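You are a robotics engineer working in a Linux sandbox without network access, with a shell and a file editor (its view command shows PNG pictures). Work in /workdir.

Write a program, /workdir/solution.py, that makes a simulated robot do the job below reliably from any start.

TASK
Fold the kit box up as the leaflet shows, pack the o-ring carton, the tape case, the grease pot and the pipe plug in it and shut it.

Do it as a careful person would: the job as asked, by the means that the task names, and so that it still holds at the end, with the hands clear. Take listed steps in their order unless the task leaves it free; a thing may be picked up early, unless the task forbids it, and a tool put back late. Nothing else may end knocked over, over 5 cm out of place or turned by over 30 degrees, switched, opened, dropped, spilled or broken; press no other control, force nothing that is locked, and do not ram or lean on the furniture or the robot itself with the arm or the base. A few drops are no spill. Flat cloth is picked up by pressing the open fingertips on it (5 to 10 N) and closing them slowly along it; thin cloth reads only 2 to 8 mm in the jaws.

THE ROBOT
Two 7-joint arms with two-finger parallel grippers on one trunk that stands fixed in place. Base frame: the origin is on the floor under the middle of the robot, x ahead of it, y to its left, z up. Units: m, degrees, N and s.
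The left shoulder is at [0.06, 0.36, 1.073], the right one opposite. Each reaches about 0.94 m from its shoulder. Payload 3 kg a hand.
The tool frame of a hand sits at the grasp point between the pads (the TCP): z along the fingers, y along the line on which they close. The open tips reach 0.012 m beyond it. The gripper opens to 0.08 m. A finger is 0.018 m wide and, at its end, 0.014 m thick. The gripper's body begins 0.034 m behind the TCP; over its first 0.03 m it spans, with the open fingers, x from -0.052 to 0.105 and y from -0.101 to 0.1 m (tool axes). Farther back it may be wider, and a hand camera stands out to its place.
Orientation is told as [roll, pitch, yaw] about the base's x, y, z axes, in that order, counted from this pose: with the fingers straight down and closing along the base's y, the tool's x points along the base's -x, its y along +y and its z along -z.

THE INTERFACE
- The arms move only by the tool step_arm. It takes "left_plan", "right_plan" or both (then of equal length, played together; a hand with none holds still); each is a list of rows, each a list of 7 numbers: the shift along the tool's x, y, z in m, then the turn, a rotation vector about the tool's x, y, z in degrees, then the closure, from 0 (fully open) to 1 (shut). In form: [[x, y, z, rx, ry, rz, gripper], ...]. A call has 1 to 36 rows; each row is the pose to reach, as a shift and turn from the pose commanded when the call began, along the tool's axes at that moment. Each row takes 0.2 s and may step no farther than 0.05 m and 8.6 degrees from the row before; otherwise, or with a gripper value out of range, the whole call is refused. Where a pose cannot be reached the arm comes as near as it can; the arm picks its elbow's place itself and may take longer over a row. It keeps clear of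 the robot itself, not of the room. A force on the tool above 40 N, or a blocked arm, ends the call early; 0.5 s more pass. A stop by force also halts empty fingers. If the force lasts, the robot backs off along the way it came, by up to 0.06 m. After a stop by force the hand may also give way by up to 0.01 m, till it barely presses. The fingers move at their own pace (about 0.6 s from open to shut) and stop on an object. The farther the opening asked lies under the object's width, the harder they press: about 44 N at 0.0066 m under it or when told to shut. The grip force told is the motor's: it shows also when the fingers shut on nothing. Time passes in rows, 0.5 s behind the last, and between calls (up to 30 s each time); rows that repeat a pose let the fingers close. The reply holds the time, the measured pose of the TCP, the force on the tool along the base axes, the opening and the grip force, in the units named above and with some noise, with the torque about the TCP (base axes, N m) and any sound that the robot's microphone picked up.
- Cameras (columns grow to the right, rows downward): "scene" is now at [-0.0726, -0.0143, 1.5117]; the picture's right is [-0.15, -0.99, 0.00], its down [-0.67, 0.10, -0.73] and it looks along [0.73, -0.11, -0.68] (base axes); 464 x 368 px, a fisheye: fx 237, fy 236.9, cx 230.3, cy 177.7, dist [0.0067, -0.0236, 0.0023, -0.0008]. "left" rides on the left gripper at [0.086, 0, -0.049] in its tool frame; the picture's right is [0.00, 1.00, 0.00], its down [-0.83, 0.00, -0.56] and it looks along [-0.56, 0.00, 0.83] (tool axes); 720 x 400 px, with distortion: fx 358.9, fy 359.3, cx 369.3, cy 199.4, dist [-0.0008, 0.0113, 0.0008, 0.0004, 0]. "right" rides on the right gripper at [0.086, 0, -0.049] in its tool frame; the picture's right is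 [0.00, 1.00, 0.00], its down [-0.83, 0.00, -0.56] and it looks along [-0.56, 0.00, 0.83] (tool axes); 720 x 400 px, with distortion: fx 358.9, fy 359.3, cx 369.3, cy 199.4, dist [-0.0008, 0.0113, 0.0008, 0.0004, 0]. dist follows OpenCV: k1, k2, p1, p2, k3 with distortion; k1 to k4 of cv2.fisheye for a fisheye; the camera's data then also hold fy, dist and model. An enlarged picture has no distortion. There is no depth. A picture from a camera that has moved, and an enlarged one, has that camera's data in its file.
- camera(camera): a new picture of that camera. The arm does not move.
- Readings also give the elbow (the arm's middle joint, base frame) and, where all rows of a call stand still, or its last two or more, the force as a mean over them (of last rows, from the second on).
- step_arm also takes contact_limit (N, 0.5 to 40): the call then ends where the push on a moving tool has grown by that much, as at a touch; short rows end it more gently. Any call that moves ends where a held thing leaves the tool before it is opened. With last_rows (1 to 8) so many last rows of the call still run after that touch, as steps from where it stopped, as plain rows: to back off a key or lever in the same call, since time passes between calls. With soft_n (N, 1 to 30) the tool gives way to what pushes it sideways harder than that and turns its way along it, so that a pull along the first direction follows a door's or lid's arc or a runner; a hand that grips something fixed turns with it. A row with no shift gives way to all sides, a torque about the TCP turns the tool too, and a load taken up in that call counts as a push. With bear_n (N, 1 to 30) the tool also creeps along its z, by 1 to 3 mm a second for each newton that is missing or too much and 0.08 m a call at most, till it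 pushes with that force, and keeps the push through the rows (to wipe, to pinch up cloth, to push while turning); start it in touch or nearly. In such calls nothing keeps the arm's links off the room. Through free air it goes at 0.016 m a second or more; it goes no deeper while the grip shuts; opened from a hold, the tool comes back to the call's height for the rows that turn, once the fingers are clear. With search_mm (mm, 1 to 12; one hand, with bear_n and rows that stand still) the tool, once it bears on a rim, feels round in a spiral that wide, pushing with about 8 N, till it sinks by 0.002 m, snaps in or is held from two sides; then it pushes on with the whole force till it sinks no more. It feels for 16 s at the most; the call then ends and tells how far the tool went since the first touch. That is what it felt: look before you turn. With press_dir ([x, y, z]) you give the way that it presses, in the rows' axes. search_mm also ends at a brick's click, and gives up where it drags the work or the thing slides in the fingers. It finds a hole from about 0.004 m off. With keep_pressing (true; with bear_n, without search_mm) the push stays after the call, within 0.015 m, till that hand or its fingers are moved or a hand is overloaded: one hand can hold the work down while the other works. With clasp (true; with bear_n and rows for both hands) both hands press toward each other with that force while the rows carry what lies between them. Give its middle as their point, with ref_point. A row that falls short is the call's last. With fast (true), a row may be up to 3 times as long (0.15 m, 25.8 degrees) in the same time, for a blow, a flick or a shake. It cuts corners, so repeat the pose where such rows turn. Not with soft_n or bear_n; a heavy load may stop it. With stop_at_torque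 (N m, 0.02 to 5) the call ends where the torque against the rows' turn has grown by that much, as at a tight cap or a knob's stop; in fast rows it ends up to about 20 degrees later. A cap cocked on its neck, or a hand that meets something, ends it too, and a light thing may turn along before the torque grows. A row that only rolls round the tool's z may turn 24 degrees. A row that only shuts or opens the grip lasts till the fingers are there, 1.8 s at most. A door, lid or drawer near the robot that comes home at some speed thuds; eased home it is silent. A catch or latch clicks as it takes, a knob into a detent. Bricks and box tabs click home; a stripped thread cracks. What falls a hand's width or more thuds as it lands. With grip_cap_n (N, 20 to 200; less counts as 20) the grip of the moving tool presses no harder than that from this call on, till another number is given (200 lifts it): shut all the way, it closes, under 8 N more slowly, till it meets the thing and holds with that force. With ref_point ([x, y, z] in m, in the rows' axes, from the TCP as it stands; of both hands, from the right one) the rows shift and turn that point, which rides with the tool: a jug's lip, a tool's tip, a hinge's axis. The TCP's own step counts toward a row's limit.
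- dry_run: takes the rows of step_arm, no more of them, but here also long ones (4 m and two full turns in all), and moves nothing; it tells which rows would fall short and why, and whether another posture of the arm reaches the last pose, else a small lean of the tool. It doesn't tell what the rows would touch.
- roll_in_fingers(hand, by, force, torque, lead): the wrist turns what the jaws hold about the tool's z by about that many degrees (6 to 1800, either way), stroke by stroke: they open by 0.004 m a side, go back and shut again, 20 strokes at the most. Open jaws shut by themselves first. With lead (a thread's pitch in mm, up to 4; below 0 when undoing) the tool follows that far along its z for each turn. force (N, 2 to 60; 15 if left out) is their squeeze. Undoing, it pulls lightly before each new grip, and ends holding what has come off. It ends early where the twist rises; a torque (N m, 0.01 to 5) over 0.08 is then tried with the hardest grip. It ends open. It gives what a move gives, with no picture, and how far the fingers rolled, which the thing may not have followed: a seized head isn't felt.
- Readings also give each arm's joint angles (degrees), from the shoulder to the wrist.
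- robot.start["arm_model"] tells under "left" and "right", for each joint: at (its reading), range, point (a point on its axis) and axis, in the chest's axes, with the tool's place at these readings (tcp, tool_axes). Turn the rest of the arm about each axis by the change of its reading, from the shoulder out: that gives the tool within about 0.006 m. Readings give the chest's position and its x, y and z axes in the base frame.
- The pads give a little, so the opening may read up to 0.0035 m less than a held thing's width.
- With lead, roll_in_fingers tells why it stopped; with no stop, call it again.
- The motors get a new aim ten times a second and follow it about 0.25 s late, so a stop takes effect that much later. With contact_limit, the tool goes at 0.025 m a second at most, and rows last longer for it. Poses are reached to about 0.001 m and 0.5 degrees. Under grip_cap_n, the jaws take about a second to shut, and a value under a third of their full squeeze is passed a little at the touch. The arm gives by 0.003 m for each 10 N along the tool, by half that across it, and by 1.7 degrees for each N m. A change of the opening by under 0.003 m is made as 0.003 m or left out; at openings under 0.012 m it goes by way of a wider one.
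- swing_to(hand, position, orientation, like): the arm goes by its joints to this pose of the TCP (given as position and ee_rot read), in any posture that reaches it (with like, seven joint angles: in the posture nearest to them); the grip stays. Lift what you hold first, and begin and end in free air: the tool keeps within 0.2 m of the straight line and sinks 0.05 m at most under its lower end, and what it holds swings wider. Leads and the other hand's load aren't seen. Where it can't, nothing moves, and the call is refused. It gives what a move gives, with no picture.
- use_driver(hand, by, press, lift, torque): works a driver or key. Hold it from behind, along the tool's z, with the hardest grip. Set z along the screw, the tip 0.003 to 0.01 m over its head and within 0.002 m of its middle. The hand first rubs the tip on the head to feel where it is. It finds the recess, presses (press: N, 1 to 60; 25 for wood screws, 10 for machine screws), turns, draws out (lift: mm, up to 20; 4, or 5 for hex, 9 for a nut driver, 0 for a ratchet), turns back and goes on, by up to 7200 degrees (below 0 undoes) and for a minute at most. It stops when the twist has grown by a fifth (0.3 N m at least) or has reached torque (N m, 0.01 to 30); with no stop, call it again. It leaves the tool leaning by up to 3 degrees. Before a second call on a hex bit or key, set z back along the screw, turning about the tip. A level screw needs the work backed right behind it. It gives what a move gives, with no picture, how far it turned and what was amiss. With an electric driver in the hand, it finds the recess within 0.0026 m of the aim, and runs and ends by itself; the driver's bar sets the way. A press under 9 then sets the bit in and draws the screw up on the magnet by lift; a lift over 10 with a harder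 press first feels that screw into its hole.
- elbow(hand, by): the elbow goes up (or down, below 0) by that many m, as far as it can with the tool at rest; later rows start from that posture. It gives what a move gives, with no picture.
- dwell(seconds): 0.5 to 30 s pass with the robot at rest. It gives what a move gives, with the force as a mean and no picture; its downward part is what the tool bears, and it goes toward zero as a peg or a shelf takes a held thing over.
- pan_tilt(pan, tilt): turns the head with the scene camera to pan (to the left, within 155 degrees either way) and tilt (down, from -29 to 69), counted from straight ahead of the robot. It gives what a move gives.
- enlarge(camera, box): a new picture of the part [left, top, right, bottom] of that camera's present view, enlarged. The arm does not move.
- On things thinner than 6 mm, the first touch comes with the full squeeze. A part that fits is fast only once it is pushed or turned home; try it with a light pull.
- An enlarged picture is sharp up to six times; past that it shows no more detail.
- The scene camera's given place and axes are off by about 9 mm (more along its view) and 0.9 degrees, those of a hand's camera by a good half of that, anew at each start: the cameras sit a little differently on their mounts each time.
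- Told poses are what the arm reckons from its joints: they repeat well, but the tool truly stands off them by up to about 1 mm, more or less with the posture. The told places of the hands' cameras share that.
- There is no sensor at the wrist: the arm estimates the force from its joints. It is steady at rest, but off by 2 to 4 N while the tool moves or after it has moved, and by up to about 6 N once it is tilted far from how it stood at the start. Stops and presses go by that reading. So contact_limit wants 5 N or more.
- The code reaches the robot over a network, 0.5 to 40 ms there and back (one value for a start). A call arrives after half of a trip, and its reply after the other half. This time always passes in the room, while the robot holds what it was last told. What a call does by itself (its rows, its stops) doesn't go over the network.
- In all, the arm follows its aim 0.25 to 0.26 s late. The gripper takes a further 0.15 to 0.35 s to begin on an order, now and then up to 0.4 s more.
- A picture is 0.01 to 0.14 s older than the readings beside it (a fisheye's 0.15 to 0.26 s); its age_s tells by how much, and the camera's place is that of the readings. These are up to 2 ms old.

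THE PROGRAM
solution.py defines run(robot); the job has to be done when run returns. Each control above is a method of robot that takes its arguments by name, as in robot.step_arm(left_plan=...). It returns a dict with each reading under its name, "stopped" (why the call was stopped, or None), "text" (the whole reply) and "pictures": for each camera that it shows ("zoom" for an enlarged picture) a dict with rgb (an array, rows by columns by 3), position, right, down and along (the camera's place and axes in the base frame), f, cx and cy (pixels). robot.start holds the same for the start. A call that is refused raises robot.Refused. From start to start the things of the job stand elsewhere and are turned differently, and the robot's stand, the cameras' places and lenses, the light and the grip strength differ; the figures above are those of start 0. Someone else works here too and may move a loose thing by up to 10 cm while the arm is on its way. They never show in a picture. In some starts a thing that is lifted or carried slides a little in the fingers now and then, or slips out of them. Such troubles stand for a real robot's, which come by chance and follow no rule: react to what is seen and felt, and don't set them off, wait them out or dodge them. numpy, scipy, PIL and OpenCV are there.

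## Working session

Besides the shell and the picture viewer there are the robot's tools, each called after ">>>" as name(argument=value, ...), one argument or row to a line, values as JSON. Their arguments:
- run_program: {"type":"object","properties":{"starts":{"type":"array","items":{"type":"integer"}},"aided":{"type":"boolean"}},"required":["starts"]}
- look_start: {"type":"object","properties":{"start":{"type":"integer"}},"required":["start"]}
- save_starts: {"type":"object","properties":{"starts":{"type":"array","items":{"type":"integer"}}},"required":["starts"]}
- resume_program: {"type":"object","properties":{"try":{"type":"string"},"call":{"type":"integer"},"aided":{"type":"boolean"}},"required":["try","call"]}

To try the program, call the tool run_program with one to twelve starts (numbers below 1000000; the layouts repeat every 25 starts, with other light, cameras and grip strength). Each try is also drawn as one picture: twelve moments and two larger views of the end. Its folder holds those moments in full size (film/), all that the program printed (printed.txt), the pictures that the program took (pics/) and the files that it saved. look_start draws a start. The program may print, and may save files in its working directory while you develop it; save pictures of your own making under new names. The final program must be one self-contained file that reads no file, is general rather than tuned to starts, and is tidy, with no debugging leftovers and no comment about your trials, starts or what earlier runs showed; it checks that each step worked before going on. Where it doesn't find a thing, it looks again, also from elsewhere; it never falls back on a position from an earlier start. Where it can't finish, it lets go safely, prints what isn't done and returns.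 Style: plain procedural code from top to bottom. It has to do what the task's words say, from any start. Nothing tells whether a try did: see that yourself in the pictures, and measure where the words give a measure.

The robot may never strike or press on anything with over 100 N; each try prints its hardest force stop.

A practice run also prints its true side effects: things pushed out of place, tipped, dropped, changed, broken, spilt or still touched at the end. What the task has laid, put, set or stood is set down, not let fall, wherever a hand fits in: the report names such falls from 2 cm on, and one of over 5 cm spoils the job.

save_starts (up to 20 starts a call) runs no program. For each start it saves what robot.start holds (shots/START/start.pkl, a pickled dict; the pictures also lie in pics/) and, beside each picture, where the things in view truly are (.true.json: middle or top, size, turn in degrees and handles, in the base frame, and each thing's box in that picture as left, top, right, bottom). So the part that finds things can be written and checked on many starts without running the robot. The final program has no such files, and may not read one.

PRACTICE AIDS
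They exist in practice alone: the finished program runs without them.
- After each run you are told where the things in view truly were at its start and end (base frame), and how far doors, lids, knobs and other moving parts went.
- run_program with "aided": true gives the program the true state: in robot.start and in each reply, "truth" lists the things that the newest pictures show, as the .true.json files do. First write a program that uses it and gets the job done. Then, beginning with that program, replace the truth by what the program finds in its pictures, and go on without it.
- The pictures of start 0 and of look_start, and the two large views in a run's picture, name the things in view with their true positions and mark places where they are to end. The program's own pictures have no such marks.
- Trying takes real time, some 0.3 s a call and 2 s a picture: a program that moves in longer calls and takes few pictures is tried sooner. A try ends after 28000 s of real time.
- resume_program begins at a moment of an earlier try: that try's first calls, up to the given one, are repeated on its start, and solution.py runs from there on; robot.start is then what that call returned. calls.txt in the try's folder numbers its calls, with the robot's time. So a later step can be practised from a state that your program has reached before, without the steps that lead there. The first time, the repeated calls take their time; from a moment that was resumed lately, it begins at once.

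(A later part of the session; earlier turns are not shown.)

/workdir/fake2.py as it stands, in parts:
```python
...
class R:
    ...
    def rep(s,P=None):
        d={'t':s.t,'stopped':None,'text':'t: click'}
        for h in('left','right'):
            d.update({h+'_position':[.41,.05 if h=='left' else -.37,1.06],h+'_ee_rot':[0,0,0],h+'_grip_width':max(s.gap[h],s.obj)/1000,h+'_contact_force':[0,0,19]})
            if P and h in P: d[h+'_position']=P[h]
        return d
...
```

```bash
cd /workdir && sed -i "s/obj=3/obj=9/; s/h+'_contact_force':\[0,0,19\]/h+'_contact_force':[0,0,19],h+'_joint angles':G['USUAL_JOINTS'][h]/" fake2.py && python3 fake2.py 2>&1 | grep -vE "^(fold_|pack|drag|survey|shut)" | cut -c1-120 | tail -14;  python3 fake2.py stock 2>&1 | grep -E "BAD|FAR|Stop|sim|Error"
```

```text
  CLOSE 9 [-228.   45.   51.  -90.   -0.   18.   40.] [-183.  -88.   85.  180.   -0.   -2.   80.]
  CLOSE 2 [-228.   45.   -3.  -90.   -0.   18.   40.] [-183.  -60.   30.  180.   -0.   -2.   80.]
FAR 707.9908804825452 [406.  79.  15. 229. -29. -33.  74.]
FAR 707.9908804825452 [406.  79.  15. 229. -29. -33.   0.]
FAR 707.9908804825452 [406.  79.  15. 229. -29. -33.   0.]
FAR 707.9908804825452 [406.  79.  15. 229. -29. -33.   0.]
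FAR 707.9908804825452 [406.  79.  15. 229. -29. -33.   0.]
FAR 707.9908804825452 [406.  79.  15. 229. -29. -33.   0.]
FAR 707.9908804825452 [406.  79.  15. 229. -29. -33.   0.]
FAR 707.9908804825452 [406.  79.  15. 229. -29. -33.   0.]
FAR 707.9908804825452 [406.  79.  15. 229. -29. -33.   0.]
FAR 707.9908804825452 [406.  79.  15. 229. -29. -33.   0.]
The box is folded, packed and shut.
sim time 333.9
FAR 707.9908804825452 [406.  79.  15. 229. -29. -33.  74.]
FAR 707.9908804825452 [406.  79.  15. 229. -29. -33.   0.]
FAR 707.9908804825452 [406.  79.  15. 229. -29. -33.   0.]
FAR 707.9908804825452 [406.  79.  15. 229. -29. -33.   0.]
FAR 707.9908804825452 [406.  79.  15. 229. -29. -33.   0.]
FAR 707.9908804825452 [406.  79.  15. 229. -29. -33.   0.]
FAR 707.9908804825452 [406.  79.  15. 229. -29. -33.   0.]
FAR 707.9908804825452 [406.  79.  15. 229. -29. -33.   0.]
FAR 707.9908804825452 [406.  79.  15. 229. -29. -33.   0.]
FAR 707.9908804825452 [406.  79.  15. 229. -29. -33.   0.]
sim time 375.00000000000006
```

>>> run_program(
  starts=[305,349,331,354,316,325,345,309,323,339,320,359],
  aided=true,
)

```text
start 305: the program ran to its end; ended at 441 s after 193 calls; force stops 1, the hardest at 40 N; side effects: kit plug was dropped, not set down; pipe plug was let fall 6 cm into its place; picture: runs/063_start305/film.png
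truly, at the start (base frame, m): kit box middle [0.543, -0.096, 0.761], turned 56.0 degrees; o-ring carton middle [0.826, -0.318, 0.775], turned -45.0 degrees; kit box inside top [0.541, -0.095, 0.763], turned 56.0 degrees; tape case middle [0.891, -0.385, 0.774], turned -45.0 degrees; grease pot middle [0.767, -0.378, 0.775], turned -45.0 degrees; pipe plug middle [0.833, -0.444, 0.775], turned -30.0 degrees; outlet tailpiece middle [0.717, 0.048, 0.791], turned -159.0 degrees; outlet union nut middle [0.711, 0.066, 0.791], turned 21.0 degrees; kit box left side middle [0.48, -0.188, 0.761], turned to -0.0 degrees (shut 90.0, open 0.0); clear check valve middle [0.689, 0.123, 0.791], turned 21.0 degrees; kit box left front ear middle [0.565, -0.245, 0.761], turned to 0.0 degrees (shut 90.0, open 0.0); kit box right side middle [0.605, -0.005, 0.761], turned to -0.0 degrees (shut 90.0, open 0.0); kit box right front ear middle [0.69, -0.063, 0.761], turned to 0.0 degrees (shut 90.0, open 0.0); kit box left back ear middle [0.398, -0.131, 0.761], turned to -0.0 degrees (shut 90.0, open 0.0); inlet union nut middle [0.667, 0.18, 0.791], turned -159.0 degrees; inlet tailpiece middle [0.66, 0.197, 0.791], turned 21.0 degrees
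truly, at the end (base frame, m): kit box middle [0.581, -0.173, 0.761], turned 46.0 degrees; kit box wall top middle [0.633, -0.225, 0.81], turned to 89.4 degrees (shut 90.0, open 0.0); kit box front wall middle [0.636, -0.227, 0.786], turned to 89.4 degrees (shut 90.0, open 0.0); kit box lid flap middle [0.627, -0.219, 0.792], turned to 87.7 degrees (shut 90.0, open 0.0); kit box lid middle [0.575, -0.168, 0.811], turned to 91.8 degrees (shut 90.0, open 0.0); kit box back wall middle [0.525, -0.119, 0.786], turned to 87.3 degrees (shut 90.0, open 0.0); kit box left lid wing middle [0.522, -0.228, 0.792], turned to 95.1 degrees (shut 90.0, open 0.0); kit box right lid wing middle [0.634, -0.113, 0.792], turned to 93.3 degrees (shut 90.0, open 0.0); kit box left side middle [0.52, -0.235, 0.786], turned to 89.9 degrees (shut 90.0, open 0.0); kit box right side middle [0.641, -0.111, 0.786], turned to 89.5 degrees (shut 90.0, open 0.0); green goods tray middle [0.829, -0.38, 0.766], turned -45.0 degrees; blue parts tray middle [0.912, -0.183, 0.77], turned -43.0 degrees; outlet tailpiece middle [0.717, 0.048, 0.791], turned -159.0 degrees; outlet union nut middle [0.711, 0.066, 0.791], turned 21.0 degrees; clear check valve middle [0.689, 0.123, 0.791], turned 21.0 degrees; inlet union nut middle [0.667, 0.18, 0.791], turned -159.0 degrees
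truly, parts that move: kit box left side turns from 90 (shut) to 0 (open) degrees: -0 at the start, -0 to 131.9 on the way, 89.9 at the end; kit box left front ear turns from 90 (shut) to 0 (open) degrees: 0 at the start, -26.2 to 91.7 on the way, 89.6 at the end; kit box right side turns from 90 (shut) to 0 (open) degrees: -0 at the start, -0 to 131.2 on the way, 89.5 at the end; kit box right front ear turns from 90 (shut) to 0 (open) degrees: 0 at the start, -30.7 to 91.1 on the way, 89.6 at the end; kit box left back ear turns from 90 (shut) to 0 (open) degrees: -0 at the start, -28.9 to 90.1 on the way, 89.4 at the end; kit box right back ear turns from 90 (shut) to 0 (open) degrees: -0 at the start, -28.4 to 89.4 on the way, 89.4 at the end; kit box front wall turns from 90 (shut) to 0 (open) degrees: 0 at the start, 0 to 90.5 on the way, 89.4 at the end; kit box lid turns from 90 (shut) to 0 (open) degrees: -0 at the start, -0 to 92.1 on the way, 91.8 at the end
The box is folded, packed and shut.

start 349: the program ran to its end; ended at 392 s after 164 calls; force stops 0; side effects: none; picture: runs/063_start349/film.png
truly, at the start (base frame, m): kit box middle [0.61, 0.013, 0.761], turned 54.0 degrees; o-ring carton middle [0.857, -0.186, 0.775], turned -47.0 degrees; kit box inside top [0.609, 0.013, 0.763], turned 54.0 degrees; tape case middle [0.918, -0.256, 0.774], turned -47.0 degrees; grease pot middle [0.795, -0.242, 0.775], turned -47.0 degrees; pipe plug middle [0.858, -0.311, 0.775], turned -32.0 degrees; outlet union nut middle [0.746, 0.172, 0.791], turned 21.0 degrees; outlet tailpiece middle [0.753, 0.154, 0.791], turned -159.0 degrees; clear check valve middle [0.724, 0.229, 0.791], turned 21.0 degrees; kit box right back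 ear middle [0.593, 0.161, 0.761], turned to -0.0 degrees (shut 90.0, open 0.0); kit box right side middle [0.675, 0.102, 0.761], turned to -0.0 degrees (shut 90.0, open 0.0); kit box back wall middle [0.528, 0.071, 0.761], turned to 0.0 degrees (shut 90.0, open 0.0); inlet union nut middle [0.702, 0.286, 0.791], turned -159.0 degrees; inlet tailpiece middle [0.695, 0.303, 0.791], turned 21.0 degrees; kit box right lid wing middle [0.507, 0.21, 0.761], turned to 0.0 degrees (shut 90.0, open 0.0); kit box right front ear middle [0.758, 0.042, 0.761], turned to 0.0 degrees (shut 90.0, open 0.0)
truly, at the end (base frame, m): kit box middle [0.615, -0.065, 0.761], turned 46.0 degrees; kit box wall top middle [0.668, -0.116, 0.81], turned to 88.7 degrees (shut 90.0, open 0.0); kit box front wall middle [0.671, -0.118, 0.786], turned to 89.4 degrees (shut 90.0, open 0.0); kit box lid flap middle [0.662, -0.11, 0.79], turned to 87.1 degrees (shut 90.0, open 0.0); kit box back wall middle [0.56, -0.011, 0.786], turned to 87.4 degrees (shut 90.0, open 0.0); kit box lid middle [0.61, -0.06, 0.81], turned to 92.5 degrees (shut 90.0, open 0.0); kit box right lid wing middle [0.669, -0.004, 0.791], turned to 93.1 degrees (shut 90.0, open 0.0); kit box left lid wing middle [0.556, -0.12, 0.791], turned to 94.1 degrees (shut 90.0, open 0.0); kit box right side middle [0.676, -0.003, 0.786], turned to 89.5 degrees (shut 90.0, open 0.0); kit box left side middle [0.555, -0.127, 0.786], turned to 90.1 degrees (shut 90.0, open 0.0); green goods tray middle [0.857, -0.247, 0.766], turned -47.0 degrees; blue parts tray middle [0.948, -0.077, 0.77], turned -43.0 degrees; outlet tailpiece middle [0.753, 0.154, 0.791], turned -159.0 degrees; outlet union nut middle [0.746, 0.172, 0.791], turned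 21.0 degrees; clear check valve middle [0.724, 0.229, 0.791], turned 21.0 degrees; inlet union nut middle [0.702, 0.286, 0.791], turned -159.0 degrees
truly, parts that move: kit box right back ear turns from 90 (shut) to 0 (open) degrees: -0 at the start, -28.7 to 89.4 on the way, 89.4 at the end; kit box right side turns from 90 (shut) to 0 (open) degrees: -0 at the start, -0 to 130.4 on the way, 89.5 at the end; kit box back wall turns from 90 (shut) to 0 (open) degrees: 0 at the start, -0.3 to 90.5 on the way, 87.4 at the end; kit box right lid wing turns from 90 (shut) to 0 (open) degrees: 0 at the start, 0 to 136.6 on the way, 93.1 at the end; kit box right front ear turns from 90 (shut) to 0 (open) degrees: 0 at the start, -30.9 to 89.9 on the way, 89.6 at the end; kit box lid turns from 90 (shut) to 0 (open) degrees: -0 at the start, -0 to 92.5 on the way, 92.5 at the end; kit box front wall turns from 90 (shut) to 0 (open) degrees: 0 at the start, 0 to 90.4 on the way, 89.4 at the end; kit box wall top turns from 90 (shut) to 0 (open) degrees: 0 at the start, 0 to 97.8 on the way, 88.7 at the end
The box is folded, packed and shut.

start 331: the program ran to its end; ended at 364 s after 155 calls; force stops 0; side effects: none; picture: runs/063_start331/film.png
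truly, at the start (base frame, m): kit box middle [0.605, -0.089, 0.761], turned 50.0 degrees; o-ring carton middle [0.85, -0.279, 0.775], turned -43.0 degrees; kit box inside top [0.604, -0.087, 0.763], turned 50.0 degrees; tape case middle [0.917, -0.344, 0.774], turned -43.0 degrees; grease pot middle [0.793, -0.341, 0.775], turned -43.0 degrees; pipe plug middle [0.861, -0.404, 0.775], turned -28.0 degrees; outlet tailpiece middle [0.753, 0.084, 0.791], turned -159.0 degrees; outlet union nut middle [0.746, 0.101, 0.791], turned 21.0 degrees; kit box right side middle [0.676, -0.003, 0.761], turned to -0.0 degrees (shut 90.0, open 0.0); clear check valve middle [0.724, 0.158, 0.791], turned 21.0 degrees; kit box right back ear middle [0.599, 0.06, 0.761], turned to -0.0 degrees (shut 90.0, open 0.0); kit box right front ear middle [0.755, -0.069, 0.761], turned to 0.0 degrees (shut 90.0, open 0.0); kit box back wall middle [0.528, -0.024, 0.761], turned to 0.0 degrees (shut 90.0, open 0.0); kit box front wall middle [0.683, -0.153, 0.761], turned to 0.0 degrees (shut 90.0, open 0.0); inlet union nut middle [0.702, 0.215, 0.791], turned -159.0 degrees; kit box wall top middle [0.704, -0.17, 0.761], turned to 0.0 degrees (shut 90.0, open 0.0)
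truly, at the end (base frame, m): kit box middle [0.625, -0.132, 0.761], turned 44.0 degrees; o-ring carton middle [0.661, -0.131, 0.774], turned -46.0 degrees; kit box inside top [0.624, -0.131, 0.763], turned 44.0 degrees; tape case middle [0.586, -0.136, 0.773], turned -80.0 degrees; grease pot middle [0.625, -0.08, 0.774], turned -82.0 degrees; pipe plug middle [0.622, -0.187, 0.774], turned -62.0 degrees; kit box lid middle [0.543, -0.048, 0.868], turned to 35.6 degrees (shut 90.0, open 0.0); kit box lid flap middle [0.549, -0.055, 0.948], turned to 68.1 degrees (shut 90.0, open 0.0); kit box wall top middle [0.676, -0.185, 0.81], turned to 88.8 degrees (shut 90.0, open 0.0); kit box front wall middle [0.678, -0.187, 0.786], turned to 89.4 degrees (shut 90.0, open 0.0); kit box inner wall middle [0.673, -0.182, 0.786], turned to 90.3 degrees (shut 90.0, open 0.0); kit box left lid wing middle [0.498, -0.117, 0.873], turned to 94.6 degrees (shut 90.0, open 0.0); kit box right lid wing middle [0.613, -0.004, 0.873], turned to 92.8 degrees (shut 90.0, open 0.0); kit box back wall middle [0.56, -0.066, 0.779], turned to 47.6 degrees (shut 90.0, open 0.0); kit box left back ear middle [0.53, -0.12, 0.785], turned to 86.9 degrees (shut 90.0, open 0.0); kit box right back ear middle [0.615, -0.037, 0.786], turned to 86.0 degrees (shut 90.0, open 0.0)
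truly, parts that move: kit box right side turns from 90 (shut) to 0 (open) degrees: -0 at the start, -0 to 130.8 on the way, 89.2 at the end; kit box right back ear turns from 90 (shut) to 0 (open) degrees: -0 at the start, -28.3 to 86 on the way, 86 at the end; kit box right front ear turns from 90 (shut) to 0 (open) degrees: 0 at the start, -30.1 to 89.8 on the way, 89.6 at the end; kit box back wall turns from 90 (shut) to 0 (open) degrees: 0 at the start, -0.4 to 90.5 on the way, 47.6 at the end; kit box front wall turns from 90 (shut) to 0 (open) degrees: 0 at the start, 0 to 90.3 on the way, 89.4 at the end; kit box wall top turns from 90 (shut) to 0 (open) degrees: 0 at the start, 0 to 97.6 on the way, 88.8 at the end; kit box lid turns from 90 (shut) to 0 (open) degrees: -0 at the start, -0 to 68.7 on the way, 35.6 at the end; kit box inner wall turns from 90 (shut) to 0 (open) degrees: 0 at the start, 0 to 108.6 on the way, 90.3 at the end
The box is folded, packed and shut.

start 354: the program ran to its end; ended at 415 s after 168 calls; force stops 0; side effects: none; picture: runs/063_start354/film.png
truly, at the start (base frame, m): kit box middle [0.642, -0.055, 0.761], turned 45.0 degrees; o-ring carton middle [0.887, -0.222, 0.775], turned -45.0 degrees; kit box inside top [0.641, -0.053, 0.763], turned 45.0 degrees; tape case middle [0.952, -0.289, 0.774], turned -45.0 degrees; grease pot middle [0.829, -0.282, 0.775], turned -45.0 degrees; pipe plug middle [0.895, -0.348, 0.775], turned -30.0 degrees; kit box right back ear middle [0.65, 0.094, 0.761], turned to -0.0 degrees (shut 90.0, open 0.0); outlet union nut middle [0.746, 0.171, 0.791], turned 21.0 degrees; outlet tailpiece middle [0.753, 0.154, 0.791], turned -159.0 degrees; kit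 box right lid wing middle [0.572, 0.157, 0.761], turned to 0.0 degrees (shut 90.0, open 0.0); clear check valve middle [0.724, 0.228, 0.791], turned 21.0 degrees; kit box back wall middle [0.571, 0.017, 0.761], turned to 0.0 degrees (shut 90.0, open 0.0); kit box lid middle [0.504, 0.084, 0.761], turned to -0.0 degrees (shut 90.0, open 0.0); kit box right side middle [0.721, 0.024, 0.761], turned to -0.0 degrees (shut 90.0, open 0.0); inlet union nut middle [0.702, 0.286, 0.791], turned -159.0 degrees; inlet tailpiece middle [0.696, 0.303, 0.791], turned 21.0 degrees
truly, at the end (base frame, m): kit box middle [0.615, -0.068, 0.761], turned 47.0 degrees; kit box wall top middle [0.669, -0.119, 0.81], turned to 88.3 degrees (shut 90.0, open 0.0); kit box front wall middle [0.671, -0.121, 0.786], turned to 89.4 degrees (shut 90.0, open 0.0); kit box lid flap middle [0.663, -0.113, 0.793], turned to 87.8 degrees (shut 90.0, open 0.0); kit box back wall middle [0.559, -0.015, 0.786], turned to 87.3 degrees (shut 90.0, open 0.0); kit box lid middle [0.61, -0.063, 0.811], turned to 91.6 degrees (shut 90.0, open 0.0); kit box left lid wing middle [0.557, -0.124, 0.793], turned to 93.9 degrees (shut 90.0, open 0.0); kit box left side middle [0.556, -0.131, 0.786], turned to 90.1 degrees (shut 90.0, open 0.0); kit box right lid wing middle [0.668, -0.007, 0.793], turned to 94.2 degrees (shut 90.0, open 0.0); kit box right side middle [0.675, -0.005, 0.786], turned to 89.5 degrees (shut 90.0, open 0.0); green goods tray middle [0.89, -0.284, 0.766], turned -45.0 degrees; blue parts tray middle [0.948, -0.078, 0.77], turned -43.0 degrees; outlet tailpiece middle [0.753, 0.154, 0.791], turned -159.0 degrees; outlet union nut middle [0.746, 0.171, 0.791], turned 21.0 degrees;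 clear check valve middle [0.724, 0.228, 0.791], turned 21.0 degrees; inlet union nut middle [0.702, 0.286, 0.791], turned -159.0 degrees
truly, parts that move: kit box right back ear turns from 90 (shut) to 0 (open) degrees: -0 at the start, -28.6 to 89.4 on the way, 89.4 at the end; kit box right lid wing turns from 90 (shut) to 0 (open) degrees: 0 at the start, 0 to 138.3 on the way, 94.2 at the end; kit box back wall turns from 90 (shut) to 0 (open) degrees: 0 at the start, -0.5 to 90.5 on the way, 87.3 at the end; kit box lid turns from 90 (shut) to 0 (open) degrees: -0 at the start, -0.1 to 92.1 on the way, 91.6 at the end; kit box right side turns from 90 (shut) to 0 (open) degrees: -0 at the start, -0 to 132.5 on the way, 89.5 at the end; kit box front wall turns from 90 (shut) to 0 (open) degrees: 0 at the start, 0 to 90.5 on the way, 89.4 at the end; kit box wall top turns from 90 (shut) to 0 (open) degrees: 0 at the start, 0 to 97.8 on the way, 88.3 at the end; kit box inner wall turns from 90 (shut) to 0 (open) degrees: 0 at the start, 0 to 107.2 on the way, 90.8 at the end
The box is folded, packed and shut.

start 316: the program ran to its end; ended at 431 s after 188 calls; force stops 1, the hardest at 40 N; side effects: none; picture: runs/063_start316/film.png
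truly, at the start (base frame, m): kit box middle [0.643, 0.01, 0.761], turned 68.0 degrees; o-ring carton middle [0.848, -0.205, 0.775], turned -43.0 degrees; kit box inside top [0.642, 0.011, 0.763], turned 68.0 degrees; tape case middle [0.915, -0.27, 0.774], turned -43.0 degrees; grease pot middle [0.791, -0.266, 0.775], turned -43.0 degrees; pipe plug middle [0.858, -0.33, 0.775], turned -28.0 degrees; kit box lid middle [0.462, 0.085, 0.761], turned to -0.0 degrees (shut 90.0, open 0.0); kit box lid flap middle [0.378, 0.12, 0.761], turned to -0.0 degrees (shut 90.0, open 0.0); kit box left lid wing middle [0.421, -0.007, 0.761], turned to 0.0 degrees (shut 90.0, open 0.0); kit box back wall middle [0.55, 0.048, 0.761], turned to 0.0 degrees (shut 90.0, open 0.0); kit box right lid wing middle [0.497, 0.179, 0.761], turned to 0.0 degrees (shut 90.0, open 0.0); kit box left back ear middle [0.508, -0.054, 0.761], turned to -0.0 degrees (shut 90.0, open 0.0); kit box right back ear middle [0.593, 0.15, 0.761], turned to -0.0 degrees (shut 90.0, open 0.0); kit box left side middle [0.601, -0.092, 0.761], turned to -0.0 degrees (shut 90.0, open 0.0); kit box right side middle [0.685, 0.112, 0.761], turned to -0.0 degrees (shut 90.0, open 0.0)
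truly, at the end (base frame, m): kit box middle [0.623, -0.063, 0.761], turned 46.0 degrees; kit box wall top middle [0.675, -0.115, 0.81], turned to 88.6 degrees (shut 90.0, open 0.0); kit box front wall middle [0.678, -0.117, 0.786], turned to 89.4 degrees (shut 90.0, open 0.0); kit box lid flap middle [0.669, -0.109, 0.788], turned to 86.2 degrees (shut 90.0, open 0.0); kit box lid middle [0.618, -0.058, 0.808], turned to 93.4 degrees (shut 90.0, open 0.0); kit box back wall middle [0.567, -0.009, 0.786], turned to 87.4 degrees (shut 90.0, open 0.0); kit box left lid wing middle [0.563, -0.118, 0.79], turned to 93.3 degrees (shut 90.0, open 0.0); kit box right lid wing middle [0.676, -0.002, 0.79], turned to 93.2 degrees (shut 90.0, open 0.0); kit box left side middle [0.562, -0.125, 0.786], turned to 90.0 degrees (shut 90.0, open 0.0); kit box right side middle [0.683, -0.001, 0.786], turned to 89.6 degrees (shut 90.0, open 0.0); green goods tray middle [0.852, -0.267, 0.766], turned -43.0 degrees; blue parts tray middle [0.948, -0.077, 0.77], turned -43.0 degrees; outlet tailpiece middle [0.753, 0.154, 0.791], turned -159.0 degrees; outlet union nut middle [0.746, 0.172, 0.791], turned 21.0 degrees; clear check valve middle [0.724, 0.229, 0.791], turned 21.0 degrees; inlet union nut middle [0.702, 0.286, 0.791], turned -159.0 degrees
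truly, parts that move: kit box lid turns from 90 (shut) to 0 (open) degrees: -0 at the start, -0 to 93.4 on the way, 93.4 at the end; kit box lid flap turns from 90 (shut) to 0 (open) degrees: -0 at the start, -0 to 97.7 on the way, 86.2 at the end; kit box left lid wing turns from 90 (shut) to 0 (open) degrees: 0 at the start, 0 to 131.3 on the way, 93.3 at the end; kit box back wall turns from 90 (shut) to 0 (open) degrees: 0 at the start, -0.2 to 90.5 on the way, 87.4 at the end; kit box right lid wing turns from 90 (shut) to 0 (open) degrees: 0 at the start, 0 to 136.7 on the way, 93.2 at the end; kit box left back ear turns from 90 (shut) to 0 (open) degrees: -0 at the start, -27.5 to 90.1 on the way, 89.4 at the end; kit box right back ear turns from 90 (shut) to 0 (open) degrees: -0 at the start, -28.7 to 89.4 on the way, 89.4 at the end; kit box left side turns from 90 (shut) to 0 (open) degrees: -0 at the start, -0 to 130.2 on the way, 90 at the end
The box is folded, packed and shut.

start 325: the program ran to its end; ended at 425 s after 178 calls; force stops 0; side effects: none; picture: runs/063_start325/film.png
truly, at the start (base frame, m): kit box middle [0.645, -0.037, 0.761], turned 68.0 degrees; o-ring carton middle [0.872, -0.244, 0.775], turned -32.0 degrees; kit box inside top [0.644, -0.036, 0.763], turned 68.0 degrees; tape case middle [0.95, -0.295, 0.774], turned -32.0 degrees; grease pot middle [0.828, -0.316, 0.775], turned -32.0 degrees; pipe plug middle [0.907, -0.365, 0.775], turned -17.0 degrees; kit box right lid wing middle [0.498, 0.13, 0.761], turned to 0.0 degrees (shut 90.0, open 0.0); kit box right back ear middle [0.594, 0.103, 0.761], turned to -0.0 degrees (shut 90.0, open 0.0); kit box lid middle [0.463, 0.036, 0.761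], turned to -0.0 degrees (shut 90.0, open 0.0); kit box back wall middle [0.552, 0.001, 0.761], turned to 0.0 degrees (shut 90.0, open 0.0); kit box lid flap middle [0.379, 0.07, 0.761], turned to 0.0 degrees (shut 90.0, open 0.0); kit box right side middle [0.687, 0.066, 0.761], turned to -0.0 degrees (shut 90.0, open 0.0); kit box left lid wing middle [0.423, -0.056, 0.761], turned to 0.0 degrees (shut 90.0, open 0.0); clear check valve middle [0.724, 0.229, 0.791], turned 21.0 degrees; outlet union nut middle [0.746, 0.172, 0.791], turned 21.0 degrees; outlet tailpiece middle [0.753, 0.154, 0.791], turned -159.0 degrees
truly, at the end (base frame, m): kit box middle [0.613, -0.067, 0.761], turned 46.0 degrees; kit box wall top middle [0.666, -0.117, 0.81], turned to 88.8 degrees (shut 90.0, open 0.0); kit box front wall middle [0.669, -0.12, 0.786], turned to 89.4 degrees (shut 90.0, open 0.0); kit box lid flap middle [0.66, -0.112, 0.792], turned to 87.8 degrees (shut 90.0, open 0.0); kit box back wall middle [0.557, -0.013, 0.786], turned to 87.3 degrees (shut 90.0, open 0.0); kit box lid middle [0.608, -0.062, 0.811], turned to 91.7 degrees (shut 90.0, open 0.0); kit box left lid wing middle [0.555, -0.122, 0.793], turned to 94.6 degrees (shut 90.0, open 0.0); kit box right lid wing middle [0.666, -0.005, 0.793], turned to 93.3 degrees (shut 90.0, open 0.0); kit box left side middle [0.553, -0.129, 0.786], turned to 90.0 degrees (shut 90.0, open 0.0); kit box right side middle [0.673, -0.004, 0.786], turned to 89.5 degrees (shut 90.0, open 0.0); green goods tray middle [0.888, -0.304, 0.766], turned -32.0 degrees; blue parts tray middle [0.948, -0.077, 0.77], turned -43.0 degrees; outlet tailpiece middle [0.753, 0.154, 0.791], turned -159.0 degrees; outlet union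 nut middle [0.746, 0.172, 0.791], turned 21.0 degrees; clear check valve middle [0.724, 0.229, 0.791], turned 21.0 degrees; inlet union nut middle [0.702, 0.286, 0.791], turned -159.0 degrees
truly, parts that move: kit box right lid wing turns from 90 (shut) to 0 (open) degrees: 0 at the start, 0 to 136.8 on the way, 93.3 at the end; kit box right back ear turns from 90 (shut) to 0 (open) degrees: -0 at the start, -28.7 to 89.4 on the way, 89.4 at the end; kit box lid turns from 90 (shut) to 0 (open) degrees: -0 at the start, -0.1 to 92.1 on the way, 91.7 at the end; kit box back wall turns from 90 (shut) to 0 (open) degrees: 0 at the start, -0.2 to 90.5 on the way, 87.3 at the end; kit box lid flap turns from 90 (shut) to 0 (open) degrees: 0 at the start, 0 to 95.8 on the way, 87.8 at the end; kit box right side turns from 90 (shut) to 0 (open) degrees: -0 at the start, -0 to 131.3 on the way, 89.5 at the end; kit box left lid wing turns from 90 (shut) to 0 (open) degrees: 0 at the start, 0 to 132.3 on the way, 94.6 at the end; kit box front wall turns from 90 (shut) to 0 (open) degrees: 0 at the start, 0 to 90.4 on the way, 89.4 at the end
The box is folded, packed and shut.

start 345: the program ran to its end; ended at 394 s after 163 calls; force stops 0; side effects: none; picture: runs/063_start345/film.png
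truly, at the start (base frame, m): kit box middle [0.622, 0.048, 0.761], turned 62.0 degrees; o-ring carton middle [0.833, -0.199, 0.775], turned -55.0 degrees; kit box inside top [0.62, 0.049, 0.763], turned 62.0 degrees; tape case middle [0.885, -0.276, 0.774], turned -55.0 degrees; grease pot middle [0.765, -0.247, 0.775], turned -55.0 degrees; pipe plug middle [0.819, -0.323, 0.775], turned -40.0 degrees; kit box right back ear middle [0.584, 0.193, 0.761], turned to -0.0 degrees (shut 90.0, open 0.0); kit box right lid wing middle [0.492, 0.23, 0.761], turned to 0.0 degrees (shut 90.0, open 0.0); clear check valve middle [0.724, 0.229, 0.791], turned 21.0 degrees; kit box right side middle [0.673, 0.146, 0.761], turned to -0.0 degrees (shut 90.0, open 0.0); kit box back wall middle [0.533, 0.095, 0.761], turned to 0.0 degrees (shut 90.0, open 0.0); inlet union nut middle [0.702, 0.286, 0.791], turned -159.0 degrees; inlet tailpiece middle [0.695, 0.303, 0.791], turned 21.0 degrees; outlet union nut middle [0.746, 0.172, 0.791], turned 21.0 degrees; outlet tailpiece middle [0.753, 0.154, 0.791], turned -159.0 degrees; kit box lid middle [0.448, 0.14, 0.761], turned to -0.0 degrees (shut 90.0, open 0.0)
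truly, at the end (base frame, m): kit box middle [0.619, -0.064, 0.761], turned 46.0 degrees; kit box wall top middle [0.672, -0.115, 0.81], turned to 89.3 degrees (shut 90.0, open 0.0); kit box front wall middle [0.674, -0.117, 0.786], turned to 89.4 degrees (shut 90.0, open 0.0); kit box lid flap middle [0.666, -0.109, 0.791], turned to 87.3 degrees (shut 90.0, open 0.0); kit box back wall middle [0.563, -0.01, 0.786], turned to 87.3 degrees (shut 90.0, open 0.0); kit box lid middle [0.614, -0.059, 0.81], turned to 92.3 degrees (shut 90.0, open 0.0); kit box left lid wing middle [0.56, -0.119, 0.792], turned to 94.6 degrees (shut 90.0, open 0.0); kit box right lid wing middle [0.672, -0.003, 0.792], turned to 93.1 degrees (shut 90.0, open 0.0); kit box left side middle [0.559, -0.126, 0.786], turned to 90.1 degrees (shut 90.0, open 0.0); kit box right side middle [0.679, -0.002, 0.786], turned to 89.6 degrees (shut 90.0, open 0.0); green goods tray middle [0.825, -0.26, 0.766], turned -55.0 degrees; blue parts tray middle [0.948, -0.077, 0.77], turned -43.0 degrees; outlet tailpiece middle [0.753, 0.154, 0.791], turned -159.0 degrees; outlet union nut middle [0.746, 0.172, 0.791], turned 21.0 degrees; inlet union nut middle [0.702, 0.286, 0.791], turned -159.0 degrees
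truly, parts that move: kit box right back ear turns from 90 (shut) to 0 (open) degrees: -0 at the start, -28.4 to 89.4 on the way, 89.4 at the end; kit box right lid wing turns from 90 (shut) to 0 (open) degrees: 0 at the start, 0 to 136.7 on the way, 93.1 at the end; kit box right side turns from 90 (shut) to 0 (open) degrees: -0 at the start, -0 to 131 on the way, 89.6 at the end; kit box back wall turns from 90 (shut) to 0 (open) degrees: 0 at the start, -0.2 to 90.5 on the way, 87.3 at the end; kit box lid turns from 90 (shut) to 0 (open) degrees: -0 at the start, -0 to 92.3 on the way, 92.3 at the end; kit box front wall turns from 90 (shut) to 0 (open) degrees: 0 at the start, 0 to 90.4 on the way, 89.4 at the end; kit box wall top turns from 90 (shut) to 0 (open) degrees: 0 at the start, 0 to 97.8 on the way, 89.3 at the end; kit box inner wall turns from 90 (shut) to 0 (open) degrees: 0 at the start, 0 to 110.2 on the way, 89.9 at the end
The box is folded, packed and shut.

start 309: the program ran to its end; ended at 451 s after 194 calls; force stops 1, the hardest at 40 N; side effects: none; picture: runs/063_start309/film.png
truly, at the start (base frame, m): kit box middle [0.64, -0.038, 0.761], turned 38.0 degrees; o-ring carton middle [0.843, -0.212, 0.775], turned -42.0 degrees; kit box inside top [0.639, -0.036, 0.763], turned 38.0 degrees; tape case middle [0.912, -0.275, 0.774], turned -42.0 degrees; grease pot middle [0.788, -0.275, 0.775], turned -42.0 degrees; pipe plug middle [0.857, -0.336, 0.775], turned -27.0 degrees; outlet union nut middle [0.746, 0.172, 0.791], turned 21.0 degrees; outlet tailpiece middle [0.753, 0.154, 0.791], turned -159.0 degrees; clear check valve middle [0.724, 0.229, 0.791], turned 21.0 degrees; kit box right back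 ear middle [0.665, 0.109, 0.761], turned to -0.0 degrees (shut 90.0, open 0.0); kit box right lid wing middle [0.596, 0.181, 0.761], turned to 0.0 degrees (shut 90.0, open 0.0); inlet union nut middle [0.702, 0.286, 0.791], turned -159.0 degrees; kit box right side middle [0.727, 0.031, 0.761], turned to -0.0 degrees (shut 90.0, open 0.0); inlet tailpiece middle [0.695, 0.303, 0.791], turned 21.0 degrees; kit box back wall middle [0.578, 0.042, 0.761], turned to 0.0 degrees (shut 90.0, open 0.0); kit box lid middle [0.519, 0.117, 0.761], turned to -0.0 degrees (shut 90.0, open 0.0)
truly, at the end (base frame, m): kit box middle [0.616, -0.06, 0.761], turned 47.0 degrees; kit box wall top middle [0.669, -0.11, 0.81], turned to 89.1 degrees (shut 90.0, open 0.0); kit box front wall middle [0.672, -0.112, 0.786], turned to 89.4 degrees (shut 90.0, open 0.0); kit box lid flap middle [0.663, -0.104, 0.791], turned to 87.3 degrees (shut 90.0, open 0.0); kit box lid middle [0.61, -0.055, 0.81], turned to 92.3 degrees (shut 90.0, open 0.0); kit box back wall middle [0.559, -0.006, 0.786], turned to 87.3 degrees (shut 90.0, open 0.0); kit box left lid wing middle [0.558, -0.116, 0.792], turned to 94.5 degrees (shut 90.0, open 0.0); kit box left side middle [0.556, -0.123, 0.786], turned to 90.3 degrees (shut 90.0, open 0.0); kit box right lid wing middle [0.668, 0.002, 0.792], turned to 93.0 degrees (shut 90.0, open 0.0); kit box right side middle [0.675, 0.004, 0.786], turned to 89.5 degrees (shut 90.0, open 0.0); green goods tray middle [0.849, -0.273, 0.766], turned -42.0 degrees; blue parts tray middle [0.948, -0.077, 0.77], turned -43.0 degrees; outlet tailpiece middle [0.753, 0.154, 0.791], turned -159.0 degrees; outlet union nut middle [0.746, 0.172, 0.791], turned 21.0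 degrees; clear check valve middle [0.724, 0.229, 0.791], turned 21.0 degrees; inlet union nut middle [0.702, 0.286, 0.791], turned -159.0 degrees
truly, parts that move: kit box right back ear turns from 90 (shut) to 0 (open) degrees: -0 at the start, -28.3 to 89.4 on the way, 89.4 at the end; kit box right lid wing turns from 90 (shut) to 0 (open) degrees: 0 at the start, 0 to 136.3 on the way, 93 at the end; kit box right side turns from 90 (shut) to 0 (open) degrees: -0 at the start, -0 to 133.3 on the way, 89.5 at the end; kit box back wall turns from 90 (shut) to 0 (open) degrees: 0 at the start, -0.3 to 90.5 on the way, 87.3 at the end; kit box lid turns from 90 (shut) to 0 (open) degrees: -0 at the start, -0 to 92.3 on the way, 92.3 at the end; kit box front wall turns from 90 (shut) to 0 (open) degrees: 0 at the start, 0 to 90.5 on the way, 89.4 at the end; kit box wall top turns from 90 (shut) to 0 (open) degrees: 0 at the start, 0 to 97.7 on the way, 89.1 at the end; kit box lid flap turns from 90 (shut) to 0 (open) degrees: 0 at the start, 0 to 98.1 on the way, 87.3 at the end
The box is folded, packed and shut.

start 323: the program ran to its end; ended at 429 s after 196 calls; force stops 0; side effects: kit tape was dropped, not set down; tape case was let fall 6 cm into its place; picture: runs/063_start323/film.png
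truly, at the start (base frame, m): kit box middle [0.614, 0.039, 0.761], turned 30.0 degrees; o-ring carton middle [0.829, -0.318, 0.775], turned 122.0 degrees; kit box inside top [0.613, 0.04, 0.763], turned 30.0 degrees; tape case middle [0.782, -0.238, 0.774], turned 122.0 degrees; grease pot middle [0.901, -0.274, 0.775], turned 122.0 degrees; pipe plug middle [0.852, -0.195, 0.775], turned 137.0 degrees; kit box back wall middle [0.564, 0.126, 0.761], turned to 0.0 degrees (shut 90.0, open 0.0); kit box lid middle [0.516, 0.209, 0.761], turned to -0.0 degrees (shut 90.0, open 0.0); kit box left back ear middle [0.468, 0.071, 0.761], turned to -0.0 degrees (shut 90.0, open 0.0); kit box left lid wing middle [0.428, 0.162, 0.761], turned to 0.0 degrees (shut 90.0, open 0.0); kit box lid flap middle [0.471, 0.288, 0.761], turned to 0.0 degrees (shut 90.0, open 0.0); kit box right lid wing middle [0.602, 0.262, 0.761], turned to 0.0 degrees (shut 90.0, open 0.0); kit box right back ear middle [0.66, 0.181, 0.761], turned to -0.0 degrees (shut 90.0, open 0.0); kit box left side middle [0.518, -0.016, 0.761], turned to -0.0 degrees (shut 90.0, open 0.0); clear check valve middle [0.724, 0.229, 0.791], turned 21.0 degrees; kit box right side middle [0.71, 0.094, 0.761], turned to -0.0 degrees (shut 90.0, open 0.0)
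truly, at the end (base frame, m): kit box middle [0.616, -0.069, 0.761], turned 46.0 degrees; kit box wall top middle [0.669, -0.12, 0.81], turned to 89.2 degrees (shut 90.0, open 0.0); kit box lid flap middle [0.663, -0.115, 0.797], turned to 88.9 degrees (shut 90.0, open 0.0); kit box front wall middle [0.671, -0.123, 0.786], turned to 89.4 degrees (shut 90.0, open 0.0); kit box lid middle [0.611, -0.064, 0.813], turned to 90.1 degrees (shut 90.0, open 0.0); kit box back wall middle [0.561, -0.014, 0.786], turned to 87.2 degrees (shut 90.0, open 0.0); kit box right lid wing middle [0.67, -0.009, 0.795], turned to 93.0 degrees (shut 90.0, open 0.0); kit box left lid wing middle [0.557, -0.124, 0.795], turned to 94.5 degrees (shut 90.0, open 0.0); kit box right side middle [0.677, -0.007, 0.786], turned to 89.5 degrees (shut 90.0, open 0.0); kit box left side middle [0.555, -0.131, 0.786], turned to 89.5 degrees (shut 90.0, open 0.0); green goods tray middle [0.841, -0.258, 0.766], turned 122.0 degrees; blue parts tray middle [0.948, -0.077, 0.77], turned -43.0 degrees; outlet tailpiece middle [0.753, 0.154, 0.791], turned -159.0 degrees; outlet union nut middle [0.746, 0.172, 0.791], turned 21.0 degrees; clear check valve middle [0.724, 0.229, 0.791], turned 21.0 degrees; inlet union nut middle [0.702, 0.286, 0.791], turned -159.0 degrees
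truly, parts that move: kit box back wall turns from 90 (shut) to 0 (open) degrees: 0 at the start, -0.4 to 90.5 on the way, 87.2 at the end; kit box lid turns from 90 (shut) to 0 (open) degrees: -0 at the start, -0 to 92.1 on the way, 90.1 at the end; kit box left back ear turns from 90 (shut) to 0 (open) degrees: -0 at the start, -28.1 to 90.6 on the way, 89.4 at the end; kit box left lid wing turns from 90 (shut) to 0 (open) degrees: 0 at the start, 0 to 131.8 on the way, 94.5 at the end; kit box lid flap turns from 90 (shut) to 0 (open) degrees: 0 at the start, 0 to 98.8 on the way, 88.9 at the end; kit box right lid wing turns from 90 (shut) to 0 (open) degrees: 0 at the start, 0 to 136.5 on the way, 93 at the end; kit box right back ear turns from 90 (shut) to 0 (open) degrees: -0 at the start, -28.2 to 89.4 on the way, 89.4 at the end; kit box left side turns from 90 (shut) to 0 (open) degrees: -0 at the start, -0 to 130.8 on the way, 89.5 at the end
The box is folded, packed and shut.

start 339: the program ran to its end; ended at 422 s after 203 calls; force stops 0; side effects: kit rings was dropped, not set down; o-ring carton was let fall 6 cm into its place; picture: runs/063_start339/film.png
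truly, at the start (base frame, m): kit box middle [0.666, -0.031, 0.761], turned 74.0 degrees; o-ring carton middle [0.869, -0.23, 0.775], turned -45.0 degrees; kit box inside top [0.664, -0.03, 0.763], turned 74.0 degrees; tape case middle [0.933, -0.298, 0.774], turned -45.0 degrees; grease pot middle [0.81, -0.29, 0.775], turned -45.0 degrees; pipe plug middle [0.875, -0.356, 0.775], turned -30.0 degrees; kit box lid flap middle [0.39, 0.049, 0.761], turned to 0.0 degrees (shut 90.0, open 0.0); kit box lid middle [0.477, 0.024, 0.761], turned to -0.0 degrees (shut 90.0, open 0.0); kit box right lid wing middle [0.502, 0.121, 0.761], turned to 0.0 degrees (shut 90.0, open 0.0); kit box left lid wing middle [0.447, -0.072, 0.761], turned to 0.0 degrees (shut 90.0, open 0.0); kit box back wall middle [0.569, -0.003, 0.761], turned to 0.0 degrees (shut 90.0, open 0.0); kit box right back ear middle [0.6, 0.103, 0.761], turned to -0.0 degrees (shut 90.0, open 0.0); kit box left back ear middle [0.539, -0.109, 0.761], turned to 0.0 degrees (shut 90.0, open 0.0); kit box left side middle [0.635, -0.137, 0.761], turned to -0.0 degrees (shut 90.0, open 0.0); kit box right side middle [0.696, 0.076, 0.761], turned to -0.0 degrees (shut 90.0, open 0.0); kit box left front ear middle [0.734, -0.165, 0.761], turned to 0.0 degrees (shut 90.0, open 0.0)
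truly, at the end (base frame, m): kit box middle [0.617, -0.061, 0.761], turned 46.0 degrees; kit box wall top middle [0.67, -0.112, 0.81], turned to 88.5 degrees (shut 90.0, open 0.0); kit box front wall middle [0.672, -0.114, 0.786], turned to 89.4 degrees (shut 90.0, open 0.0); kit box lid flap middle [0.664, -0.106, 0.791], turned to 87.4 degrees (shut 90.0, open 0.0); kit box lid middle [0.612, -0.056, 0.81], turned to 92.1 degrees (shut 90.0, open 0.0); kit box back wall middle [0.562, -0.006, 0.786], turned to 87.3 degrees (shut 90.0, open 0.0); kit box left lid wing middle [0.558, -0.116, 0.792], turned to 93.8 degrees (shut 90.0, open 0.0); kit box right lid wing middle [0.671, -0.001, 0.792], turned to 95.2 degrees (shut 90.0, open 0.0); kit box left side middle [0.557, -0.123, 0.786], turned to 89.9 degrees (shut 90.0, open 0.0); kit box right side middle [0.678, 0.001, 0.786], turned to 89.5 degrees (shut 90.0, open 0.0); green goods tray middle [0.871, -0.292, 0.766], turned -45.0 degrees; blue parts tray middle [0.948, -0.077, 0.77], turned -43.0 degrees; outlet tailpiece middle [0.753, 0.154, 0.791], turned -159.0 degrees; outlet union nut middle [0.746, 0.172, 0.791], turned 21.0 degrees; clear check valve middle [0.724, 0.229, 0.791], turned 21.0 degrees; inlet union nut middle [0.702, 0.286, 0.791], turned -159.0 degrees
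truly, parts that move: kit box lid flap turns from 90 (shut) to 0 (open) degrees: 0 at the start, 0 to 100.5 on the way, 87.4 at the end; kit box lid turns from 90 (shut) to 0 (open) degrees: -0 at the start, -0 to 92.1 on the way, 92.1 at the end; kit box right lid wing turns from 90 (shut) to 0 (open) degrees: 0 at the start, 0 to 139.3 on the way, 95.2 at the end; kit box left lid wing turns from 90 (shut) to 0 (open) degrees: 0 at the start, 0 to 132.8 on the way, 93.8 at the end; kit box back wall turns from 90 (shut) to 0 (open) degrees: 0 at the start, -0.4 to 90.5 on the way, 87.3 at the end; kit box right back ear turns from 90 (shut) to 0 (open) degrees: -0 at the start, -28.6 to 89.4 on the way, 89.4 at the end; kit box left back ear turns from 90 (shut) to 0 (open) degrees: 0 at the start, -27.9 to 90.1 on the way, 89.4 at the end; kit box left side turns from 90 (shut) to 0 (open) degrees: -0 at the start, -0 to 131 on the way, 89.9 at the end
The box is folded, packed and shut.

start 320: the program ran to its end; ended at 438 s after 193 calls; force stops 0; side effects: none; picture: runs/063_start320/film.png
truly, at the start (base frame, m): kit box middle [0.622, 0.048, 0.761], turned 62.0 degrees; o-ring carton middle [0.833, -0.199, 0.775], turned -55.0 degrees; kit box inside top [0.62, 0.049, 0.763], turned 62.0 degrees; tape case middle [0.885, -0.276, 0.774], turned -55.0 degrees; grease pot middle [0.765, -0.247, 0.775], turned -55.0 degrees; pipe plug middle [0.819, -0.323, 0.775], turned -40.0 degrees; clear check valve middle [0.724, 0.229, 0.791], turned 21.0 degrees; inlet union nut middle [0.702, 0.286, 0.791], turned -159.0 degrees; inlet tailpiece middle [0.695, 0.303, 0.791], turned 21.0 degrees; outlet union nut middle [0.746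, 0.172, 0.791], turned 21.0 degrees; outlet tailpiece middle [0.753, 0.154, 0.791], turned -159.0 degrees; kit box right back ear middle [0.584, 0.193, 0.761], turned to -0.0 degrees (shut 90.0, open 0.0); kit box right side middle [0.673, 0.146, 0.761], turned to -0.0 degrees (shut 90.0, open 0.0); kit box right lid wing middle [0.492, 0.23, 0.761], turned to 0.0 degrees (shut 90.0, open 0.0); kit box back wall middle [0.533, 0.095, 0.761], turned to 0.0 degrees (shut 90.0, open 0.0); kit box right front ear middle [0.764, 0.099, 0.761], turned to 0.0 degrees (shut 90.0, open 0.0)
truly, at the end (base frame, m): kit box middle [0.62, -0.066, 0.761], turned 45.0 degrees; kit box wall top middle [0.673, -0.118, 0.81], turned to 87.2 degrees (shut 90.0, open 0.0); kit box front wall middle [0.675, -0.12, 0.786], turned to 89.4 degrees (shut 90.0, open 0.0); kit box lid flap middle [0.667, -0.112, 0.793], turned to 87.9 degrees (shut 90.0, open 0.0); kit box inner wall middle [0.67, -0.115, 0.786], turned to 92.0 degrees (shut 90.0, open 0.0); kit box lid middle [0.615, -0.061, 0.811], turned to 91.5 degrees (shut 90.0, open 0.0); kit box back wall middle [0.565, -0.012, 0.786], turned to 87.3 degrees (shut 90.0, open 0.0); kit box left lid wing middle [0.561, -0.121, 0.793], turned to 93.9 degrees (shut 90.0, open 0.0); kit box right lid wing middle [0.674, -0.006, 0.793], turned to 94.3 degrees (shut 90.0, open 0.0); kit box left side middle [0.56, -0.128, 0.786], turned to 90.1 degrees (shut 90.0, open 0.0); kit box right side middle [0.681, -0.004, 0.786], turned to 89.5 degrees (shut 90.0, open 0.0); green goods tray middle [0.825, -0.26, 0.766], turned -55.0 degrees; blue parts tray middle [0.948, -0.077, 0.77], turned -43.0 degrees; outlet tailpiece middle [0.753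, 0.154, 0.791], turned -159.0 degrees; outlet union nut middle [0.746, 0.172, 0.791], turned 21.0 degrees; clear check valve middle [0.724, 0.229, 0.791], turned 21.0 degrees
truly, parts that move: kit box right back ear turns from 90 (shut) to 0 (open) degrees: -0 at the start, -28.6 to 89.4 on the way, 89.4 at the end; kit box right side turns from 90 (shut) to 0 (open) degrees: -0 at the start, -0 to 131.2 on the way, 89.5 at the end; kit box right lid wing turns from 90 (shut) to 0 (open) degrees: 0 at the start, 0 to 136.4 on the way, 94.3 at the end; kit box back wall turns from 90 (shut) to 0 (open) degrees: 0 at the start, -0.4 to 90.5 on the way, 87.3 at the end; kit box right front ear turns from 90 (shut) to 0 (open) degrees: 0 at the start, -30.9 to 89.6 on the way, 89.6 at the end; kit box lid turns from 90 (shut) to 0 (open) degrees: -0 at the start, -0 to 92.1 on the way, 91.5 at the end; kit box front wall turns from 90 (shut) to 0 (open) degrees: 0 at the start, 0 to 90 on the way, 89.4 at the end; kit box wall top turns from 90 (shut) to 0 (open) degrees: 0 at the start, 0 to 97.4 on the way, 87.2 at the end
The box is folded, packed and shut.

start 359: the program ran to its end; ended at 387 s after 160 calls; force stops 0; side effects: none; picture: runs/063_start359/film.png
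truly, at the start (base frame, m): kit box middle [0.64, -0.038, 0.761], turned 38.0 degrees; o-ring carton middle [0.843, -0.212, 0.775], turned -42.0 degrees; kit box inside top [0.639, -0.037, 0.763], turned 38.0 degrees; tape case middle [0.912, -0.276, 0.774], turned -42.0 degrees; grease pot middle [0.788, -0.275, 0.775], turned -42.0 degrees; pipe plug middle [0.857, -0.337, 0.775], turned -27.0 degrees; kit box left lid wing middle [0.438, 0.057, 0.761], turned to 0.0 degrees (shut 90.0, open 0.0); kit box lid middle [0.519, 0.116, 0.761], turned to -0.0 degrees (shut 90.0, open 0.0); kit box left back ear middle [0.491, -0.027, 0.761], turned to -0.0 degrees (shut 90.0, open 0.0); kit box back wall middle [0.578, 0.041, 0.761], turned to 0.0 degrees (shut 90.0, open 0.0); kit box lid flap middle [0.463, 0.188, 0.761], turned to 0.0 degrees (shut 90.0, open 0.0); kit box right lid wing middle [0.596, 0.181, 0.761], turned to 0.0 degrees (shut 90.0, open 0.0); kit box left side middle [0.553, -0.106, 0.761], turned to -0.0 degrees (shut 90.0, open 0.0); kit box right back ear middle [0.665, 0.109, 0.761], turned to -0.0 degrees (shut 90.0, open 0.0); kit box right side middle [0.727, 0.031, 0.761], turned to -0.0 degrees (shut 90.0, open 0.0); outlet tailpiece middle [0.753, 0.154, 0.791], turned -159.0 degrees
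truly, at the end (base frame, m): kit box middle [0.621, -0.064, 0.761], turned 46.0 degrees; kit box wall top middle [0.674, -0.116, 0.81], turned to 88.9 degrees (shut 90.0, open 0.0); kit box front wall middle [0.676, -0.118, 0.786], turned to 89.4 degrees (shut 90.0, open 0.0); kit box lid flap middle [0.668, -0.11, 0.79], turned to 87.0 degrees (shut 90.0, open 0.0); kit box back wall middle [0.565, -0.01, 0.786], turned to 87.4 degrees (shut 90.0, open 0.0); kit box lid middle [0.616, -0.059, 0.81], turned to 92.6 degrees (shut 90.0, open 0.0); kit box left lid wing middle [0.562, -0.119, 0.791], turned to 93.8 degrees (shut 90.0, open 0.0); kit box right lid wing middle [0.675, -0.003, 0.791], turned to 93.1 degrees (shut 90.0, open 0.0); kit box left side middle [0.561, -0.126, 0.786], turned to 90.0 degrees (shut 90.0, open 0.0); kit box right side middle [0.682, -0.002, 0.786], turned to 89.5 degrees (shut 90.0, open 0.0); green goods tray middle [0.849, -0.274, 0.766], turned -42.0 degrees; blue parts tray middle [0.948, -0.078, 0.77], turned -43.0 degrees; outlet tailpiece middle [0.753, 0.154, 0.791], turned -159.0 degrees; outlet union nut middle [0.746, 0.171, 0.791], turned 21.0 degrees; clear check valve middle [0.724, 0.228, 0.791], turned 21.0 degrees; inlet union nut middle [0.702, 0.286, 0.791], turned -159.0 degrees
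truly, parts that move: kit box left lid wing turns from 90 (shut) to 0 (open) degrees: 0 at the start, 0 to 130.5 on the way, 93.8 at the end; kit box lid turns from 90 (shut) to 0 (open) degrees: -0 at the start, -0.1 to 92.6 on the way, 92.6 at the end; kit box left back ear turns from 90 (shut) to 0 (open) degrees: -0 at the start, -27.8 to 90.1 on the way, 89.4 at the end; kit box back wall turns from 90 (shut) to 0 (open) degrees: 0 at the start, -0.5 to 90.5 on the way, 87.4 at the end; kit box lid flap turns from 90 (shut) to 0 (open) degrees: 0 at the start, 0 to 96 on the way, 87 at the end; kit box right lid wing turns from 90 (shut) to 0 (open) degrees: 0 at the start, 0 to 135.8 on the way, 93.1 at the end; kit box left side turns from 90 (shut) to 0 (open) degrees: -0 at the start, -0 to 130.9 on the way, 90 at the end; kit box right back ear turns from 90 (shut) to 0 (open) degrees: -0 at the start, -28.8 to 89.4 on the way, 89.4 at the end
The box is folded, packed and shut.
```

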